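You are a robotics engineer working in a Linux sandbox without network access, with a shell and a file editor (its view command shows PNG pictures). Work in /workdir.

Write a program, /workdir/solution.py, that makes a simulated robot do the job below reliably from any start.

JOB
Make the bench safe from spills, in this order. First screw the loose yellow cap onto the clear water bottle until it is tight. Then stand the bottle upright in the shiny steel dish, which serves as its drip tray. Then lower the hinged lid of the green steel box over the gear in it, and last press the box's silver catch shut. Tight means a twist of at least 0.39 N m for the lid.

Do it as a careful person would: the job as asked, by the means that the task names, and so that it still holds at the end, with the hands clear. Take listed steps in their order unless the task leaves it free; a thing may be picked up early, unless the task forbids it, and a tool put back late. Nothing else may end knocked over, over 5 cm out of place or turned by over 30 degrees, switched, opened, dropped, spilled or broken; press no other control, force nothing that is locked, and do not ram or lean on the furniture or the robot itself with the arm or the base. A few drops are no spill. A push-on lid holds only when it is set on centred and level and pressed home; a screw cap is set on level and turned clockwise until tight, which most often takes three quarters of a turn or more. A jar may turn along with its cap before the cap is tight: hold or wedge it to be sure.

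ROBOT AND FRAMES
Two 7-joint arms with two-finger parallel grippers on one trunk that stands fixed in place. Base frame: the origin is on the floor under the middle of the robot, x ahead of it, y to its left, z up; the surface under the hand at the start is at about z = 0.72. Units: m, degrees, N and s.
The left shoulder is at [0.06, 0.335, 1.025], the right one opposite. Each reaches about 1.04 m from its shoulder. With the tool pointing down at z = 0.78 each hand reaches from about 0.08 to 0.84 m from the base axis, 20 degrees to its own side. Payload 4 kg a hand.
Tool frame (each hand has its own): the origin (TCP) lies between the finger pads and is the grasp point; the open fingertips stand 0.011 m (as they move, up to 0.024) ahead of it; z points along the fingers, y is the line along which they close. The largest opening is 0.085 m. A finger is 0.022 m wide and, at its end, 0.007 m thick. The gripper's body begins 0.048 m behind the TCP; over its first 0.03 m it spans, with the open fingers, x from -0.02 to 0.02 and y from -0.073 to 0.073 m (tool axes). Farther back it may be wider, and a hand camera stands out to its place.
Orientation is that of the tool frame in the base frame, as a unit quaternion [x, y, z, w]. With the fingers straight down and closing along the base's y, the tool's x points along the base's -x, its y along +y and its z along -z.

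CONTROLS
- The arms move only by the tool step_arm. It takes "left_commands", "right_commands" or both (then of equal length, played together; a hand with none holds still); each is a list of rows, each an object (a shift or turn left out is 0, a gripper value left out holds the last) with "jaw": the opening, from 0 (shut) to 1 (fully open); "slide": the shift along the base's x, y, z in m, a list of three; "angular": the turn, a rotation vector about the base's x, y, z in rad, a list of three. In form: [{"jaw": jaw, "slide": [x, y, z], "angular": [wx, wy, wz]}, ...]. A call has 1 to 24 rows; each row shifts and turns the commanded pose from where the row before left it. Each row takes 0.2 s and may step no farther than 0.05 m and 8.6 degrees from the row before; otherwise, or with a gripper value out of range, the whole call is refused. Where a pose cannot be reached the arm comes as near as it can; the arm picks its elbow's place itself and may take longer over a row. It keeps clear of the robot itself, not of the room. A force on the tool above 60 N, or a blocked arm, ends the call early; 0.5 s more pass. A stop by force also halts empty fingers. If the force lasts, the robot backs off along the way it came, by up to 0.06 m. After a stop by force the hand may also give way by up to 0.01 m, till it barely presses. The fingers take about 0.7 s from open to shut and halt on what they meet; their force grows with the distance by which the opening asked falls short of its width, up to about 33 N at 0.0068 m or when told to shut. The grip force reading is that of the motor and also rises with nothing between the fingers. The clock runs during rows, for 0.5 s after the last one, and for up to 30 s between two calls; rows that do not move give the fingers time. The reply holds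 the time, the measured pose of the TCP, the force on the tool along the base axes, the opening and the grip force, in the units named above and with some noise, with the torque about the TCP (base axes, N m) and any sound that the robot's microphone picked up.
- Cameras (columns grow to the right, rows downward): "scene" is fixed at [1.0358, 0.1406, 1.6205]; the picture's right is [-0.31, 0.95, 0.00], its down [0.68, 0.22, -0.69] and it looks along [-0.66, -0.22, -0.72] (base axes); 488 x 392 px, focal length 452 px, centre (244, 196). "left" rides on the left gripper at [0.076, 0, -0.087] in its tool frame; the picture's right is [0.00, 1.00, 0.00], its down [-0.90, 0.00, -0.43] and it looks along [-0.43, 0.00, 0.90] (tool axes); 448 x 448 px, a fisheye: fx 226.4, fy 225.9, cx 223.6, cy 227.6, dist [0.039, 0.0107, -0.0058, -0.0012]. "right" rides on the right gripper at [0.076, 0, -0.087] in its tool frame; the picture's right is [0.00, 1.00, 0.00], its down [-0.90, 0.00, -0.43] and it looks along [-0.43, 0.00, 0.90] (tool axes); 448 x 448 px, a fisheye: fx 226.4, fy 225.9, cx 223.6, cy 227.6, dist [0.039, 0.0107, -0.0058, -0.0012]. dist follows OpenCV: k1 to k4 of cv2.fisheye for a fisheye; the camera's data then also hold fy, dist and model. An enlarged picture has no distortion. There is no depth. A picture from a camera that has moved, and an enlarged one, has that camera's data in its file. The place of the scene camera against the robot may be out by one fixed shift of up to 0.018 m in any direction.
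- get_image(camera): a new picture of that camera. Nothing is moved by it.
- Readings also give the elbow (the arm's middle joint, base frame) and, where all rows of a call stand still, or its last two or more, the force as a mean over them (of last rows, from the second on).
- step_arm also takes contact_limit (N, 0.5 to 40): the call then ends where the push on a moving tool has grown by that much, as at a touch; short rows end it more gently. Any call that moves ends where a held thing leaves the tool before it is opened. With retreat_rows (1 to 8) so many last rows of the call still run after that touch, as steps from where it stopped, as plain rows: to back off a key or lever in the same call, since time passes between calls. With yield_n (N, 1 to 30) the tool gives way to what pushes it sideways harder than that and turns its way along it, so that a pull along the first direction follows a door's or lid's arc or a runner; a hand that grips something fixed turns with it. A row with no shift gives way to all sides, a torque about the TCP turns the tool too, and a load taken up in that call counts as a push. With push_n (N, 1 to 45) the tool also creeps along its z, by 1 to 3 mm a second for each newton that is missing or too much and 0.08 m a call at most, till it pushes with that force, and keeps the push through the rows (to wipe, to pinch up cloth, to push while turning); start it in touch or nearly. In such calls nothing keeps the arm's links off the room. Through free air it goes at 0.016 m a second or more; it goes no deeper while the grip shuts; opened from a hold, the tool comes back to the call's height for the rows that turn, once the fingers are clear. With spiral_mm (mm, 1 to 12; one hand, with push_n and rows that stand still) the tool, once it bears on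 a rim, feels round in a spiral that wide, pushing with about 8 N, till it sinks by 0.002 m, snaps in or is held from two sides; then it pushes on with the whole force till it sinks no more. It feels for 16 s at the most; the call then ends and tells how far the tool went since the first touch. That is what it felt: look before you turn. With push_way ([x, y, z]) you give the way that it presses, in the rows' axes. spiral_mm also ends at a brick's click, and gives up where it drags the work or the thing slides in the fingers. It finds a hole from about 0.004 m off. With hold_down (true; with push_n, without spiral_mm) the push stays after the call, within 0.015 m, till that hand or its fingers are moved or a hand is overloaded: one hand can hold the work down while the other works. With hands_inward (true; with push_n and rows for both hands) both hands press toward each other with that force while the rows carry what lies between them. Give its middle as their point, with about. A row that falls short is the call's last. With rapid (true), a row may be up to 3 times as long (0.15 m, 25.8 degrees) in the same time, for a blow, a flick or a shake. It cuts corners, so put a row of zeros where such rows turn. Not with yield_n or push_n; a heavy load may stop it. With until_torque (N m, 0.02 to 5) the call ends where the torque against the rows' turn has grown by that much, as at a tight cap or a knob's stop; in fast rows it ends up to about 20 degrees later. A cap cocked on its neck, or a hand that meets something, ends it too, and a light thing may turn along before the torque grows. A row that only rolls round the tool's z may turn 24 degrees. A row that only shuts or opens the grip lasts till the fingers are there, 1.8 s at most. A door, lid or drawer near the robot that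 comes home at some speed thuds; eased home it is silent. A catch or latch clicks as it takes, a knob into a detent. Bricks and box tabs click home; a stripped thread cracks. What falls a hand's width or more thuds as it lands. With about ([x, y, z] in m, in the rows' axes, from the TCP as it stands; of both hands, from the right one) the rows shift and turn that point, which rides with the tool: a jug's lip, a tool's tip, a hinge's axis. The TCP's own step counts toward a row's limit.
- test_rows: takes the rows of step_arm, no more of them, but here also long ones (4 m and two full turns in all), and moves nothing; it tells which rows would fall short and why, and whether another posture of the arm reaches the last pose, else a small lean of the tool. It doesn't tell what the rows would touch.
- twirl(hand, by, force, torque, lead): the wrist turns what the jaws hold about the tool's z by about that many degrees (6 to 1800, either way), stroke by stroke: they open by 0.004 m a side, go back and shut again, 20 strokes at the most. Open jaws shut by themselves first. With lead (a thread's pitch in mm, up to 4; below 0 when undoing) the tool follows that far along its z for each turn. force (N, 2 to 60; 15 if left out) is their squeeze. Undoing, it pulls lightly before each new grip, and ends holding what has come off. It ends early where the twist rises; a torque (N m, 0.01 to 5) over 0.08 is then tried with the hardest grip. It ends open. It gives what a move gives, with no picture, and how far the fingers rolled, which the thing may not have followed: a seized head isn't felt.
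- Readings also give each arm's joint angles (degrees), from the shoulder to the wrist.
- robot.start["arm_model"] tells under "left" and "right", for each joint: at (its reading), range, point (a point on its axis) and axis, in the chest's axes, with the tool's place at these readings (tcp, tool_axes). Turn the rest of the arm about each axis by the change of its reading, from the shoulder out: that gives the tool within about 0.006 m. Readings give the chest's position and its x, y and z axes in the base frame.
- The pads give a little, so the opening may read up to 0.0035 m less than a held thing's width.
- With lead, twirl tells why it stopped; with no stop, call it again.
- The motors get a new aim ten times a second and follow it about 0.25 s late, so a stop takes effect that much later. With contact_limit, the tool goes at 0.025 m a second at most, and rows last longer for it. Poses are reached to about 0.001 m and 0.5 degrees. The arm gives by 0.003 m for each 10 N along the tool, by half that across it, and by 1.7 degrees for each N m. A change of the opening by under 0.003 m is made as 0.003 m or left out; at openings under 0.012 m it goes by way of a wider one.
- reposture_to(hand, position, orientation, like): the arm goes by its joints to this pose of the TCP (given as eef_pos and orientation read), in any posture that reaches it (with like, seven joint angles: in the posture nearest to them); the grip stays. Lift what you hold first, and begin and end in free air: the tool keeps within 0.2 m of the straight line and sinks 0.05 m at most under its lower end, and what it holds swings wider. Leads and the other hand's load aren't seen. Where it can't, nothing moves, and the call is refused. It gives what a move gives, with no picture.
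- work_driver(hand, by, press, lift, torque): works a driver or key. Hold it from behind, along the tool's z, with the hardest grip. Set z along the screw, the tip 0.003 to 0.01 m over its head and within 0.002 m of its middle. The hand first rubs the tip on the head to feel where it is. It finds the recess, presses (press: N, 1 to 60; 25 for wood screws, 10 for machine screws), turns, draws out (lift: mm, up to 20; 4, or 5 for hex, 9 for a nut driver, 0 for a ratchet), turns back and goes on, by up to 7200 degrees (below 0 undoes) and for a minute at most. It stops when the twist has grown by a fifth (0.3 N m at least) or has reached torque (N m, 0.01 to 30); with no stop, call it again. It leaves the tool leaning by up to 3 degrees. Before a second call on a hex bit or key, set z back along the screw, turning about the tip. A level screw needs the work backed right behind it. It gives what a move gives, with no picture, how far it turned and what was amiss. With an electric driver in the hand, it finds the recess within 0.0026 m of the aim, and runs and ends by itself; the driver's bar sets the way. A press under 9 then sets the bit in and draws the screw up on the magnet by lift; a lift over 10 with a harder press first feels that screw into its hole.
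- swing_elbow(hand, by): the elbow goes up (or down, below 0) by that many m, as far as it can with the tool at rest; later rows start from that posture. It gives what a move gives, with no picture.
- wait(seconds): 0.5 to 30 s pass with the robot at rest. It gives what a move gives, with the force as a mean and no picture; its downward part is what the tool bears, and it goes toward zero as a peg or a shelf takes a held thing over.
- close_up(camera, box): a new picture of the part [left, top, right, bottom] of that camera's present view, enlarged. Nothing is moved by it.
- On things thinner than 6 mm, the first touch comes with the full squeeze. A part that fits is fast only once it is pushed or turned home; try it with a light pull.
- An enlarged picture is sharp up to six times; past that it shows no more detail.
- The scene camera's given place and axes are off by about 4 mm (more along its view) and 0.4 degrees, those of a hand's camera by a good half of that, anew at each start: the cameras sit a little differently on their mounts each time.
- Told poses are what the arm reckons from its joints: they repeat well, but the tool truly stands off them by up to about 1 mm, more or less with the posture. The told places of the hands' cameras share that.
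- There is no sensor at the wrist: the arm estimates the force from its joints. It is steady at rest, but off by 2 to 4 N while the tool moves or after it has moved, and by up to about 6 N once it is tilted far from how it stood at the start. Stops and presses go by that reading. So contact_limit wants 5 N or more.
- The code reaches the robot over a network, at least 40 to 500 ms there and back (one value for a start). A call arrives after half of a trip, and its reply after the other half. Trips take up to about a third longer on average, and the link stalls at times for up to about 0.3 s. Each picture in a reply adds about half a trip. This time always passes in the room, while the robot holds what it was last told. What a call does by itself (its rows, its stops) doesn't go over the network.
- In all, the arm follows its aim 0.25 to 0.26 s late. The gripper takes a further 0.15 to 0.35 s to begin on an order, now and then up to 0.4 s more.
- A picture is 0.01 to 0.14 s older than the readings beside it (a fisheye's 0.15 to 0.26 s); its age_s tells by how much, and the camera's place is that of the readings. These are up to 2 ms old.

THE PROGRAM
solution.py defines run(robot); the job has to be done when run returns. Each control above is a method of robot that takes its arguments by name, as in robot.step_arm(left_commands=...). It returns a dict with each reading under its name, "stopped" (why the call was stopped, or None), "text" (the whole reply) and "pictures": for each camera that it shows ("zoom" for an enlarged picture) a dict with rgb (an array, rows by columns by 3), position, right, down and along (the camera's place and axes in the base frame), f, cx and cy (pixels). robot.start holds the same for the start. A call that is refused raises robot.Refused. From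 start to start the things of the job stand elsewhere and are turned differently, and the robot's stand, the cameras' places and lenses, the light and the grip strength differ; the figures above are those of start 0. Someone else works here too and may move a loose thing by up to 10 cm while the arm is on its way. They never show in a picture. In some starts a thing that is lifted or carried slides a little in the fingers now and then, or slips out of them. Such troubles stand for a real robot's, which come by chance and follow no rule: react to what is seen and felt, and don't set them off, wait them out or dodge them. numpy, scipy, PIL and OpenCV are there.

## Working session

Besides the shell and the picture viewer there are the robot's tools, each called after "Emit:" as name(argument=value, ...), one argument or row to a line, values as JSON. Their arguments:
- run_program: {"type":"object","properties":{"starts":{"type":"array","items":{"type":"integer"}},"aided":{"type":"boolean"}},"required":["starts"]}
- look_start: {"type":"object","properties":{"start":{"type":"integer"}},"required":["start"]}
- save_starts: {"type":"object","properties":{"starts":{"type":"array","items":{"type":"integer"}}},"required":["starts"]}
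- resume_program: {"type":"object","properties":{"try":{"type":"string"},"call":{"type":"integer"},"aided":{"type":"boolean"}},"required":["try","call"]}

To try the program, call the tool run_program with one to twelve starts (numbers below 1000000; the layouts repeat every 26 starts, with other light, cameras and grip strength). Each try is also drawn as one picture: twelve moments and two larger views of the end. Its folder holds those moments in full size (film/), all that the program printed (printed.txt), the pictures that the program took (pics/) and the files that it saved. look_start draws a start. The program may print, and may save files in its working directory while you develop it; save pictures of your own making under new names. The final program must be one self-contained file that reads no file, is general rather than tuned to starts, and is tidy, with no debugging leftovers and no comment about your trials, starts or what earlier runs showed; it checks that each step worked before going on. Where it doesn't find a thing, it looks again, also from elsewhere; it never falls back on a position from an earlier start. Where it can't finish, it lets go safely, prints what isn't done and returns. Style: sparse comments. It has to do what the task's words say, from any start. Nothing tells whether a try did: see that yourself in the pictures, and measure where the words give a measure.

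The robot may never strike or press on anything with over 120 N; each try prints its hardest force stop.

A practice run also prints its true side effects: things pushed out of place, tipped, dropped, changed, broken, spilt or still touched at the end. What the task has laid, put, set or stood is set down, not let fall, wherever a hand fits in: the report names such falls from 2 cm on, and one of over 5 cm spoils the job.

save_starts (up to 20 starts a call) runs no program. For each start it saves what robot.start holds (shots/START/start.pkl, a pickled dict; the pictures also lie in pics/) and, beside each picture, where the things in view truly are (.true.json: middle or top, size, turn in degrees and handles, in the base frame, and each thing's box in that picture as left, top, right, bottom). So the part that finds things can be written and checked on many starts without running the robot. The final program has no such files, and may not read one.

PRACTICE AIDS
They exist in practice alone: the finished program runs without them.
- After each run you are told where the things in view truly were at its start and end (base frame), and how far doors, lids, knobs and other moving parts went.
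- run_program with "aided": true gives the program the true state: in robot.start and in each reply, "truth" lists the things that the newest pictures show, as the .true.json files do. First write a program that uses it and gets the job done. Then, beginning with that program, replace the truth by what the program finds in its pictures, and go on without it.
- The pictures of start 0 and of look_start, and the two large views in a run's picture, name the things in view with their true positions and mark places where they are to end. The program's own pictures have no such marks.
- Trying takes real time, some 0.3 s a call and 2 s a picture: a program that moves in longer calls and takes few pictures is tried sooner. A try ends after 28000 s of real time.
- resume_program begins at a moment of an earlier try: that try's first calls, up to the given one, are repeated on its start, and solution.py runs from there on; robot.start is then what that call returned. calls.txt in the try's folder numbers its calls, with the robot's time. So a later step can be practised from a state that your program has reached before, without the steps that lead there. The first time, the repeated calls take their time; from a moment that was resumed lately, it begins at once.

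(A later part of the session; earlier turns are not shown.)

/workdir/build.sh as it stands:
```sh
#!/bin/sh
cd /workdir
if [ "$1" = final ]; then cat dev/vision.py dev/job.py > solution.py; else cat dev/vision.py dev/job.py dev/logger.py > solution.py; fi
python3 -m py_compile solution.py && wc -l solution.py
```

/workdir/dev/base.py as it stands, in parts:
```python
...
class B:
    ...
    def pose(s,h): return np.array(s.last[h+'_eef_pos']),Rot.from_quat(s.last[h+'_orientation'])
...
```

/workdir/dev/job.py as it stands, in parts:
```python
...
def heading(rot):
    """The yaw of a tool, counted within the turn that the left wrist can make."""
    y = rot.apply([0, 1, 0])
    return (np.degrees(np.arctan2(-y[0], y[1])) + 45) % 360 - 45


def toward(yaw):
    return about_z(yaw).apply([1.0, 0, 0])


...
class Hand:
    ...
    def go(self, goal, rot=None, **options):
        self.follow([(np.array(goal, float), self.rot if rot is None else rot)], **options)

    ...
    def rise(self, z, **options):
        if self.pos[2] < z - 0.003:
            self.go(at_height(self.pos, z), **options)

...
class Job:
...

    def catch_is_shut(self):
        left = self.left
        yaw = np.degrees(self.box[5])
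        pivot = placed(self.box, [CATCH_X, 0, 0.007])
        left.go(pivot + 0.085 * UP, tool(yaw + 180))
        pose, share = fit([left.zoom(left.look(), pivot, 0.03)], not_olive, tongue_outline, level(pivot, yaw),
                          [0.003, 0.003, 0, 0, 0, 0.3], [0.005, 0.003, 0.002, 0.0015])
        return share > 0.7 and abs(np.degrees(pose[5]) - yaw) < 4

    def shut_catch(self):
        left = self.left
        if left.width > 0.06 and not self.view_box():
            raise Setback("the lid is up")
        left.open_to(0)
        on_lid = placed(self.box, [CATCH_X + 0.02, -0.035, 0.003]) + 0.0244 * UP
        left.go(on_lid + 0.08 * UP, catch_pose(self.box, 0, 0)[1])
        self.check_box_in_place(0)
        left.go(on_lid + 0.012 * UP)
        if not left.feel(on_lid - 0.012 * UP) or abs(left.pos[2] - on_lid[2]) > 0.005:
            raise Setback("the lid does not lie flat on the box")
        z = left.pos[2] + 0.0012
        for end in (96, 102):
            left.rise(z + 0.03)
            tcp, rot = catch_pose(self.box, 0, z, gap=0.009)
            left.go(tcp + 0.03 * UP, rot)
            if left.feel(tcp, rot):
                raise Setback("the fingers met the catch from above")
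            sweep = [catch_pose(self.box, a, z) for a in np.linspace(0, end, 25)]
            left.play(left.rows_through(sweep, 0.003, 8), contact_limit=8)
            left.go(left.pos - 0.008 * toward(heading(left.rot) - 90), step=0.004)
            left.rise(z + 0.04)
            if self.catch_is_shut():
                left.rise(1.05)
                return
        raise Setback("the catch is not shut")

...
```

View /workdir/runs/019_start14/film.png

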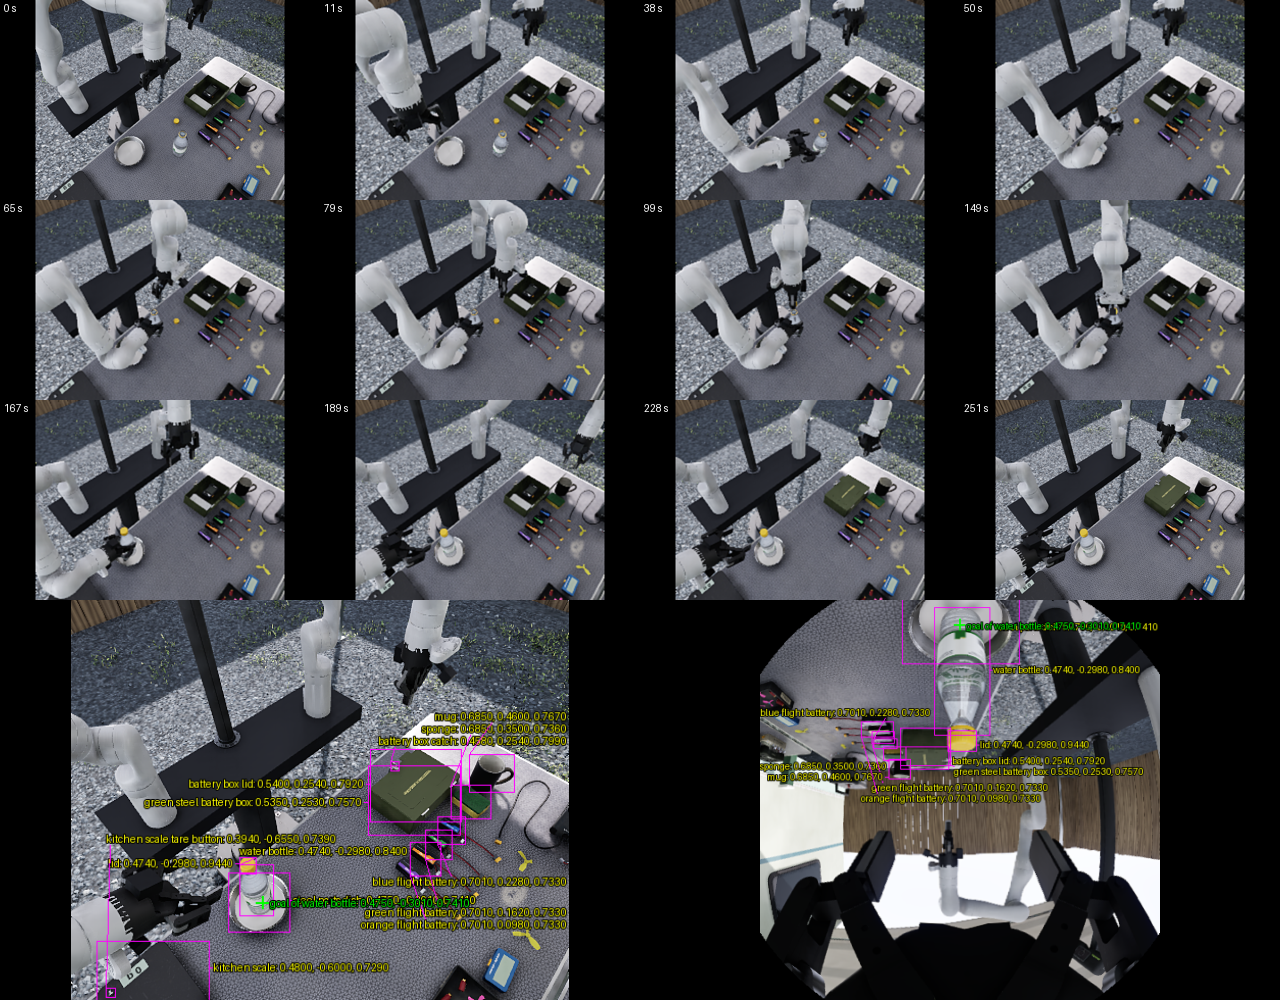

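```bash
cd /workdir; grep -h "heard" runs/019_*/dev.txt | cut -c1-300; grep -h "twirl" runs/019_*/dev.txt | cut -c100-500; python3 - <<'E'
s=open('dev/job.py').read()
s=s.replace('''    def catch_is_shut(self):
        left = self.left''','''    def catch_is_shut(self, play):
        left = self.left''')
s=s.replace("abs(np.degrees(pose[5]) - yaw) < 4","abs(np.degrees(pose[5]) - yaw) < play")
s=s.replace("for end in (96, 102):","for end, play in ((93, 2), (97, 2.5), (102, 5)):")
s=s.replace('''            left.go(left.pos - 0.008 * toward(heading(left.rot) - 90), step=0.004)
            left.rise(z + 0.04)
            if self.catch_is_shut():''','''            left.rise(z + 0.04, step=0.008)
            if self.catch_is_shut(play):''')
open('dev/job.py','w').write(s)
E
./build.sh
```

```text
3, 50, -3, 82, -3] EXTRA ['fingers rolled: 261.0', 'strokes: 4', 'stopped: the twist at the wrist rose to the torque asked for']
 5, 49, -3, 83, 3] EXTRA ['fingers rolled: 261.0', 'strokes: 4', 'stopped: the twist at the wrist rose to the torque asked for']
4, 49, -3, 83, 0] EXTRA ['fingers rolled: 261.0', 'strokes: 4', 'stopped: the twist at the wrist rose to the torque asked for']
1101 solution.py
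```

Emit:
run_program(
  starts=[15,16,17,18,19,20],
  aided=true,
)

```text
start 15: the program ran to its end; ended at 282 s after 134 calls; force stops 0; side effects: none; picture: runs/020_start15/film.png
truly, at the start (base frame, m): water bottle middle [0.433, -0.159, 0.826], turned -67.0 degrees; steel parts dish middle [0.648, -0.12, 0.741], turned 90.0 degrees; battery box lid middle [0.546, 0.301, 0.87], turned to 105.0 degrees (shut 0.0, open 105.0); battery box catch middle [0.353, 0.296, 0.799], turned to 90.0 degrees (shut 0.0, open 90.0); lid middle [0.42, 0.05, 0.726], turned -90.0 degrees; purple flight battery middle [0.601, 0.082, 0.733], turned -4.0 degrees; dual charger current roller middle [0.452, 0.312, 0.754], turned to -0.0 degrees (shut 0.0, open 360.0); green steel battery box middle [0.434, 0.3, 0.757], turned -90.0 degrees
truly, at the end (base frame, m): water bottle middle [0.65, -0.123, 0.84], turned -115.0 degrees; steel parts dish middle [0.648, -0.12, 0.741], turned 90.0 degrees; battery box lid middle [0.439, 0.303, 0.792], turned to -0.0 degrees (shut 0.0, open 105.0); battery box catch middle [0.358, 0.303, 0.799], turned to -0.0 degrees (shut 0.0, open 90.0); lid middle [0.65, -0.123, 0.944], turned -46.0 degrees; green steel battery box middle [0.435, 0.302, 0.757], turned -91.0 degrees; grey wash bowl middle [0.763, -0.335, 0.747], turned -90.0 degrees; red spare stub antenna middle [0.823, -0.105, 0.729], turned 169.0 degrees; blue flight battery middle [0.601, 0.278, 0.733], turned 3.0 degrees; sponge middle [0.585, 0.4, 0.736]; green flight battery middle [0.601, 0.212, 0.733], turned -2.0 degrees; red spare stub antenna middle [0.835, -0.058, 0.729], turned -166.0 degrees; mug middle [0.585, 0.51, 0.767], turned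 30.0 degrees; orange flight battery middle [0.601, 0.148, 0.733], turned 1.0 degrees; pink left-hand push-on propeller middle [0.875, -0.11, 0.725], turned -90.0 degrees; black small parts box middle [0.875, -0.086, 0.732], turned -90.0 degrees
truly, parts that move: battery box lid turns from 0 (shut) to 105 (open) degrees: 105 at the start, -0 to 105 on the way, -0 at the end; battery box catch turns from 0 (shut) to 90 (open) degrees: 90 at the start, -0 to 90 on the way, -0 at the end; dual charger current roller turns from 0 (shut) to 360 (open) degrees: -0 at the start, -0 to -0 on the way, -0 at the end; dual charger start key slides from 0 (shut) to 2 (open) mm: -0 at the start, -0 to -0 on the way, -0 at the end; dual charger store key slides from 0 (shut) to 2 (open) mm: -0 at the start, -0 to -0 on the way, -0 at the end; battery checker socket slides from 0 (shut) to 0 (open) mm: -0 at the start, -0 to -0 on the way, -0 at the end; power station switch turns from -18 (shut) to 18 (open) degrees: -18 at the start, -18 to -18 on the way, -18 at the end
Done: the bottle is capped and in its dish, the box is shut and latched.

start 16: the program ran to its end; ended at 300 s after 192 calls; force stops 0; side effects: none; picture: runs/020_start16/film.png
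truly, at the start (base frame, m): water bottle middle [0.662, -0.094, 0.826], turned -92.0 degrees; steel parts dish middle [0.576, -0.271, 0.741], turned 65.0 degrees; battery box lid middle [0.546, 0.301, 0.87], turned to 105.0 degrees (shut 0.0, open 105.0); battery box catch middle [0.353, 0.296, 0.799], turned to 90.0 degrees (shut 0.0, open 90.0); kitchen scale middle [0.38, -0.55, 0.729], turned -90.0 degrees; pliers middle [0.567, -0.582, 0.728], turned -85.0 degrees; kitchen scale tare button middle [0.294, -0.605, 0.739], slid to -0.0 (shut 0.0, open 0.002); cross screwdriver middle [0.655, -0.53, 0.735], turned -92.0 degrees; hex key middle [0.6, -0.43, 0.722], turned 0.0 degrees; green steel battery box middle [0.434, 0.3, 0.757], turned -90.0 degrees; nut driver middle [0.7, -0.535, 0.735], turned -87.0 degrees; power bank middle [0.442, 0.24, 0.731], turned -90.0 degrees; black dual charger middle [0.438, 0.35, 0.739], turned -90.0 degrees; green flight battery middle [0.601, 0.212, 0.733], turned -2.0 degrees; blue flight battery middle [0.601, 0.278, 0.733], turned 3.0 degrees; lid middle [0.42, 0.05, 0.726], turned -90.0 degrees
truly, at the end (base frame, m): water bottle middle [0.575, -0.272, 0.84], turned -86.0 degrees; steel parts dish middle [0.576, -0.271, 0.741], turned 65.0 degrees; battery box lid middle [0.44, 0.303, 0.792], turned to -0.0 degrees (shut 0.0, open 105.0); battery box catch middle [0.358, 0.303, 0.799], turned to -0.0 degrees (shut 0.0, open 90.0); lid middle [0.575, -0.272, 0.944], turned 6.0 degrees; green steel battery box middle [0.435, 0.302, 0.757], turned -91.0 degrees; hex key middle [0.6, -0.43, 0.722], turned 0.0 degrees; cross screwdriver middle [0.655, -0.53, 0.735], turned -92.0 degrees; grey wash bowl middle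 [0.763, -0.335, 0.747], turned -90.0 degrees; pliers middle [0.567, -0.582, 0.728], turned -85.0 degrees; nut driver middle [0.7, -0.535, 0.735], turned -87.0 degrees; blue flight battery middle [0.601, 0.278, 0.733], turned 3.0 degrees; sponge middle [0.585, 0.4, 0.736]; green flight battery middle [0.601, 0.212, 0.733], turned -2.0 degrees; kitchen scale middle [0.38, -0.55, 0.729], turned -90.0 degrees; mug middle [0.585, 0.51, 0.767], turned 30.0 degrees
truly, parts that move: battery box lid turns from 0 (shut) to 105 (open) degrees: 105 at the start, -0 to 105 on the way, -0 at the end; battery box catch turns from 0 (shut) to 90 (open) degrees: 90 at the start, -0 to 90 on the way, -0 at the end; kitchen scale tare button slides from 0 (shut) to 2 (open) mm: -0 at the start, -0 to -0 on the way, -0 at the end; dual charger current roller turns from 0 (shut) to 360 (open) degrees: -0 at the start, -0 to -0 on the way, -0 at the end; dual charger start key slides from 0 (shut) to 2 (open) mm: -0 at the start, -0 to -0 on the way, -0 at the end; dual charger store key slides from 0 (shut) to 2 (open) mm: -0 at the start, -0 to -0 on the way, -0 at the end; dual charger power inlet slides from 0 (shut) to 0 (open) mm: -0 at the start, -0 to -0 on the way, -0 at the end; battery checker socket slides from 0 (shut) to 0 (open) mm: -0 at the start, -0 to -0 on the way, -0 at the end
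Done: the bottle is capped and in its dish, the box is shut and latched.

start 17: the program ran to its end; ended at 945 s after 540 calls; force stops 0; side effects: none; picture: runs/020_start17/film.png
truly, at the start (base frame, m): water bottle middle [0.45, -0.163, 0.826], turned 118.0 degrees; steel parts dish middle [0.574, -0.362, 0.741], turned -96.0 degrees; battery box lid middle [0.596, 0.251, 0.87], turned to 105.0 degrees (shut 0.0, open 105.0); battery box catch middle [0.403, 0.246, 0.799], turned to 90.0 degrees (shut 0.0, open 90.0); lid middle [0.47, 0.0, 0.726], turned -90.0 degrees; purple flight battery middle [0.651, 0.032, 0.733], turned -4.0 degrees; dual charger current roller middle [0.502, 0.262, 0.754], turned to -0.0 degrees (shut 0.0, open 360.0); green steel battery box middle [0.484, 0.25, 0.757], turned -90.0 degrees; black dual charger middle [0.488, 0.3, 0.739], turned -90.0 degrees; orange flight battery middle [0.651, 0.098, 0.733], turned 1.0 degrees; power bank middle [0.492, 0.19, 0.731], turned -90.0 degrees
truly, at the end (base frame, m): water bottle middle [0.463, -0.153, 0.826], turned 114.0 degrees; steel parts dish middle [0.574, -0.362, 0.741], turned -96.0 degrees; battery box lid middle [0.596, 0.251, 0.87], turned to 105.0 degrees (shut 0.0, open 105.0); battery box catch middle [0.403, 0.246, 0.799], turned to 90.0 degrees (shut 0.0, open 90.0); lid middle [0.465, 0.003, 0.726], turned 174.0 degrees; purple flight battery middle [0.651, 0.032, 0.733], turned -4.0 degrees; power bank middle [0.492, 0.19, 0.731], turned -90.0 degrees; orange flight battery middle [0.651, 0.098, 0.733], turned 1.0 degrees; green steel battery box middle [0.484, 0.25, 0.757], turned -90.0 degrees; green flight battery middle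 [0.651, 0.162, 0.733], turned -2.0 degrees; purple battery lead middle [0.731, 0.033, 0.728]; blue flight battery middle [0.651, 0.228, 0.733], turned 3.0 degrees
truly, parts that move: battery box lid turns from 0 (shut) to 105 (open) degrees: 105 at the start, 105 to 105 on the way, 105 at the end; battery box catch turns from 0 (shut) to 90 (open) degrees: 90 at the start, 90 to 90 on the way, 90 at the end; dual charger current roller turns from 0 (shut) to 360 (open) degrees: -0 at the start, -0 to -0 on the way, -0 at the end; dual charger start key slides from 0 (shut) to 2 (open) mm: -0 at the start, -0 to -0 on the way, -0 at the end; dual charger store key slides from 0 (shut) to 2 (open) mm: -0 at the start, -0 to -0 on the way, -0 at the end; dual charger power inlet slides from 0 (shut) to 0 (open) mm: -0 at the start, -0 to -0 on the way, -0 at the end
Trying to screw the cap on: the left hand was stopped in row 13 (left hand): the held thing left the tool; the commanded pose is now the measured one
Trying to screw the cap on: the left hand was stopped in row 9 (left hand): the held thing left the tool; the commanded pose is now the measured one
Trying to screw the cap on: the left hand cannot reach [ 0.457 -0.159  0.971]
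Trying to screw the cap on: the cap does not go onto the neck
Trying to screw the cap on: the left hand cannot reach [ 0.46  -0.157  0.972]
Trying to screw the cap on: the left hand cannot reach [ 0.463 -0.154  0.971]
Not done: screw the cap on; stand the bottle in the dish; lower the box's lid; press the catch shut

start 18: the program ran to its end; ended at 258 s after 152 calls; force stops 0; side effects: none; picture: runs/020_start18/film.png
truly, at the start (base frame, m): water bottle middle [0.366, -0.247, 0.826], turned -116.0 degrees; steel parts dish middle [0.532, -0.379, 0.741], turned -19.0 degrees; battery box lid middle [0.545, 0.201, 0.87], turned to 105.0 degrees (shut 0.0, open 105.0); battery box catch middle [0.353, 0.196, 0.799], turned to 90.0 degrees (shut 0.0, open 90.0); dual charger current roller middle [0.452, 0.212, 0.754], turned to -0.0 degrees (shut 0.0, open 360.0); green steel battery box middle [0.434, 0.2, 0.757], turned -90.0 degrees; power bank middle [0.442, 0.14, 0.731], turned -90.0 degrees; black dual charger middle [0.438, 0.25, 0.739], turned -90.0 degrees
truly, at the end (base frame, m): water bottle middle [0.534, -0.376, 0.84], turned -164.0 degrees; steel parts dish middle [0.532, -0.379, 0.741], turned -19.0 degrees; battery box lid middle [0.439, 0.202, 0.792], turned to -0.0 degrees (shut 0.0, open 105.0); battery box catch middle [0.358, 0.202, 0.799], turned to -0.0 degrees (shut 0.0, open 90.0); lid middle [0.534, -0.376, 0.944], turned 136.0 degrees; green steel battery box middle [0.435, 0.201, 0.757], turned -91.0 degrees; cross screwdriver middle [0.655, -0.63, 0.735], turned -92.0 degrees; pliers middle [0.567, -0.682, 0.728], turned -85.0 degrees; kitchen scale middle [0.38, -0.65, 0.729], turned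 -90.0 degrees; blue flight battery middle [0.601, 0.179, 0.733], turned 3.0 degrees; sponge middle [0.585, 0.3, 0.736]; green flight battery middle [0.601, 0.113, 0.733], turned -2.0 degrees; grey wash bowl middle [0.763, -0.435, 0.747], turned -90.0 degrees; nut driver middle [0.7, -0.635, 0.735], turned -87.0 degrees; mug middle [0.585, 0.41, 0.767], turned 30.0 degrees; orange flight battery middle [0.601, 0.048, 0.733], turned 1.0 degrees
truly, parts that move: battery box lid turns from 0 (shut) to 105 (open) degrees: 105 at the start, -0 to 105 on the way, -0 at the end; battery box catch turns from 0 (shut) to 90 (open) degrees: 90 at the start, -0 to 90 on the way, -0 at the end; dual charger current roller turns from 0 (shut) to 360 (open) degrees: -0 at the start, -0 to -0 on the way, -0 at the end; dual charger start key slides from 0 (shut) to 2 (open) mm: -0 at the start, -0 to -0 on the way, -0 at the end; dual charger store key slides from 0 (shut) to 2 (open) mm: -0 at the start, -0 to -0 on the way, -0 at the end; dual charger power inlet slides from 0 (shut) to 0 (open) mm: -0 at the start, -0 to -0 on the way, -0 at the end; kitchen scale tare button slides from 0 (shut) to 2 (open) mm: -0 at the start, -0 to -0 on the way, -0 at the end; power station switch turns from -18 (shut) to 18 (open) degrees: -18 at the start, -18 to -18 on the way, -18 at the end
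Done: the bottle is capped and in its dish, the box is shut and latched.

start 19: the program ran to its end; ended at 242 s after 156 calls; force stops 0; side effects: none; picture: runs/020_start19/film.png
truly, at the start (base frame, m): water bottle middle [0.59, -0.191, 0.826], turned -90.0 degrees; steel parts dish middle [0.56, -0.327, 0.741], turned 83.0 degrees; battery box lid middle [0.546, 0.251, 0.87], turned to 105.0 degrees (shut 0.0, open 105.0); battery box catch middle [0.353, 0.246, 0.799], turned to 90.0 degrees (shut 0.0, open 90.0); green steel battery box middle [0.434, 0.25, 0.757], turned -90.0 degrees; black dual charger middle [0.438, 0.3, 0.739], turned -90.0 degrees; power bank middle [0.442, 0.19, 0.731], turned -90.0 degrees; blue flight battery middle [0.601, 0.228, 0.733], turned 3.0 degrees; green flight battery middle [0.601, 0.162, 0.733], turned -2.0 degrees; orange flight battery middle [0.601, 0.098, 0.733], turned 1.0 degrees; lid middle [0.42, 0.0, 0.726], turned -90.0 degrees; mug middle [0.585, 0.46, 0.767], turned 30.0 degrees
truly, at the end (base frame, m): water bottle middle [0.562, -0.325, 0.84], turned -94.0 degrees; steel parts dish middle [0.56, -0.327, 0.741], turned 83.0 degrees; battery box lid middle [0.44, 0.254, 0.792], turned to -0.0 degrees (shut 0.0, open 105.0); battery box catch middle [0.359, 0.254, 0.799], turned to -0.0 degrees (shut 0.0, open 90.0); lid middle [0.562, -0.325, 0.944], turned -51.0 degrees; green steel battery box middle [0.436, 0.253, 0.757], turned -91.0 degrees; hex key middle [0.6, -0.48, 0.722], turned 0.0 degrees; cross screwdriver middle [0.655, -0.58, 0.735], turned -92.0 degrees; pliers middle [0.567, -0.632, 0.728], turned -85.0 degrees; grey wash bowl middle [0.763, -0.385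, 0.747], turned -90.0 degrees; blue flight battery middle [0.601, 0.228, 0.733], turned 3.0 degrees; nut driver middle [0.7, -0.585, 0.735], turned -87.0 degrees; kitchen scale middle [0.38, -0.6, 0.729], turned -90.0 degrees; sponge middle [0.585, 0.35, 0.736]; green flight battery middle [0.601, 0.162, 0.733], turned -2.0 degrees; mug middle [0.585, 0.46, 0.767], turned 30.0 degrees
truly, parts that move: battery box lid turns from 0 (shut) to 105 (open) degrees: 105 at the start, -0 to 105 on the way, -0 at the end; battery box catch turns from 0 (shut) to 90 (open) degrees: 90 at the start, -0 to 90 on the way, -0 at the end; dual charger current roller turns from 0 (shut) to 360 (open) degrees: -0 at the start, -0 to -0 on the way, -0 at the end; dual charger start key slides from 0 (shut) to 2 (open) mm: -0 at the start, -0 to -0 on the way, -0 at the end; dual charger store key slides from 0 (shut) to 2 (open) mm: -0 at the start, -0 to -0 on the way, -0 at the end; kitchen scale tare button slides from 0 (shut) to 2 (open) mm: -0 at the start, -0 to -0 on the way, -0 at the end; power station switch turns from -18 (shut) to 18 (open) degrees: -18 at the start, -18 to -18 on the way, -18 at the end
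Done: the bottle is capped and in its dish, the box is shut and latched.

start 20: the program ran to its end; ended at 290 s after 156 calls; force stops 0; side effects: none; picture: runs/020_start20/film.png
truly, at the start (base frame, m): water bottle middle [0.672, -0.061, 0.826], turned -27.0 degrees; steel parts dish middle [0.478, -0.202, 0.741], turned -68.0 degrees; battery box lid middle [0.596, 0.251, 0.87], turned to 105.0 degrees (shut 0.0, open 105.0); battery box catch middle [0.403, 0.246, 0.799], turned to 90.0 degrees (shut 0.0, open 90.0); kitchen scale middle [0.43, -0.6, 0.729], turned -90.0 degrees; dual charger current roller middle [0.502, 0.262, 0.754], turned to -0.0 degrees (shut 0.0, open 360.0); black dual charger middle [0.488, 0.3, 0.739], turned -90.0 degrees; kitchen scale tare button middle [0.344, -0.655, 0.739], slid to -0.0 (shut 0.0, open 0.002); green steel battery box middle [0.484, 0.25, 0.757], turned -90.0 degrees; pliers middle [0.617, -0.632, 0.728], turned -85.0 degrees; power bank middle [0.492, 0.19, 0.731], turned -90.0 degrees; mug middle [0.635, 0.46, 0.767], turned 30.0 degrees; sponge middle [0.635, 0.35, 0.736]; hex key middle [0.65, -0.48, 0.722], turned 0.0 degrees; cross screwdriver middle [0.705, -0.58, 0.735], turned -92.0 degrees; blue flight battery middle [0.651, 0.228, 0.733], turned 3.0 degrees
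truly, at the end (base frame, m): water bottle middle [0.477, -0.198, 0.84], turned 10.0 degrees; steel parts dish middle [0.478, -0.202, 0.741], turned -68.0 degrees; battery box lid middle [0.488, 0.251, 0.792], turned to -0.0 degrees (shut 0.0, open 105.0); battery box catch middle [0.407, 0.25, 0.799], turned to 0.6 degrees (shut 0.0, open 90.0); lid middle [0.477, -0.198, 0.944], turned 157.0 degrees; green steel battery box middle [0.484, 0.25, 0.757], turned -90.0 degrees; blue flight battery middle [0.651, 0.228, 0.733], turned 3.0 degrees; sponge middle [0.635, 0.35, 0.736]; green flight battery middle [0.651, 0.162, 0.733], turned -2.0 degrees; mug middle [0.635, 0.46, 0.767], turned 30.0 degrees; orange flight battery middle [0.651, 0.098, 0.733], turned 1.0 degrees; kitchen scale middle [0.43, -0.6, 0.729], turned -90.0 degrees
truly, parts that move: battery box lid turns from 0 (shut) to 105 (open) degrees: 105 at the start, -0 to 105 on the way, -0 at the end; battery box catch turns from 0 (shut) to 90 (open) degrees: 90 at the start, 0.6 to 90 on the way, 0.6 at the end; dual charger current roller turns from 0 (shut) to 360 (open) degrees: -0 at the start, -0 to -0 on the way, -0 at the end; kitchen scale tare button slides from 0 (shut) to 2 (open) mm: -0 at the start, -0 to -0 on the way, -0 at the end; dual charger start key slides from 0 (shut) to 2 (open) mm: -0 at the start, -0 to -0 on the way, -0 at the end; dual charger store key slides from 0 (shut) to 2 (open) mm: -0 at the start, -0 to -0 on the way, -0 at the end; battery checker socket slides from 0 (shut) to 0 (open) mm: -0 at the start, -0 to -0 on the way, -0 at the end; dual charger right socket slides from 0 (shut) to 0 (open) mm: -0 at the start, -0 to -0 on the way, -0 at the end
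Done: the bottle is capped and in its dish, the box is shut and latched.
```

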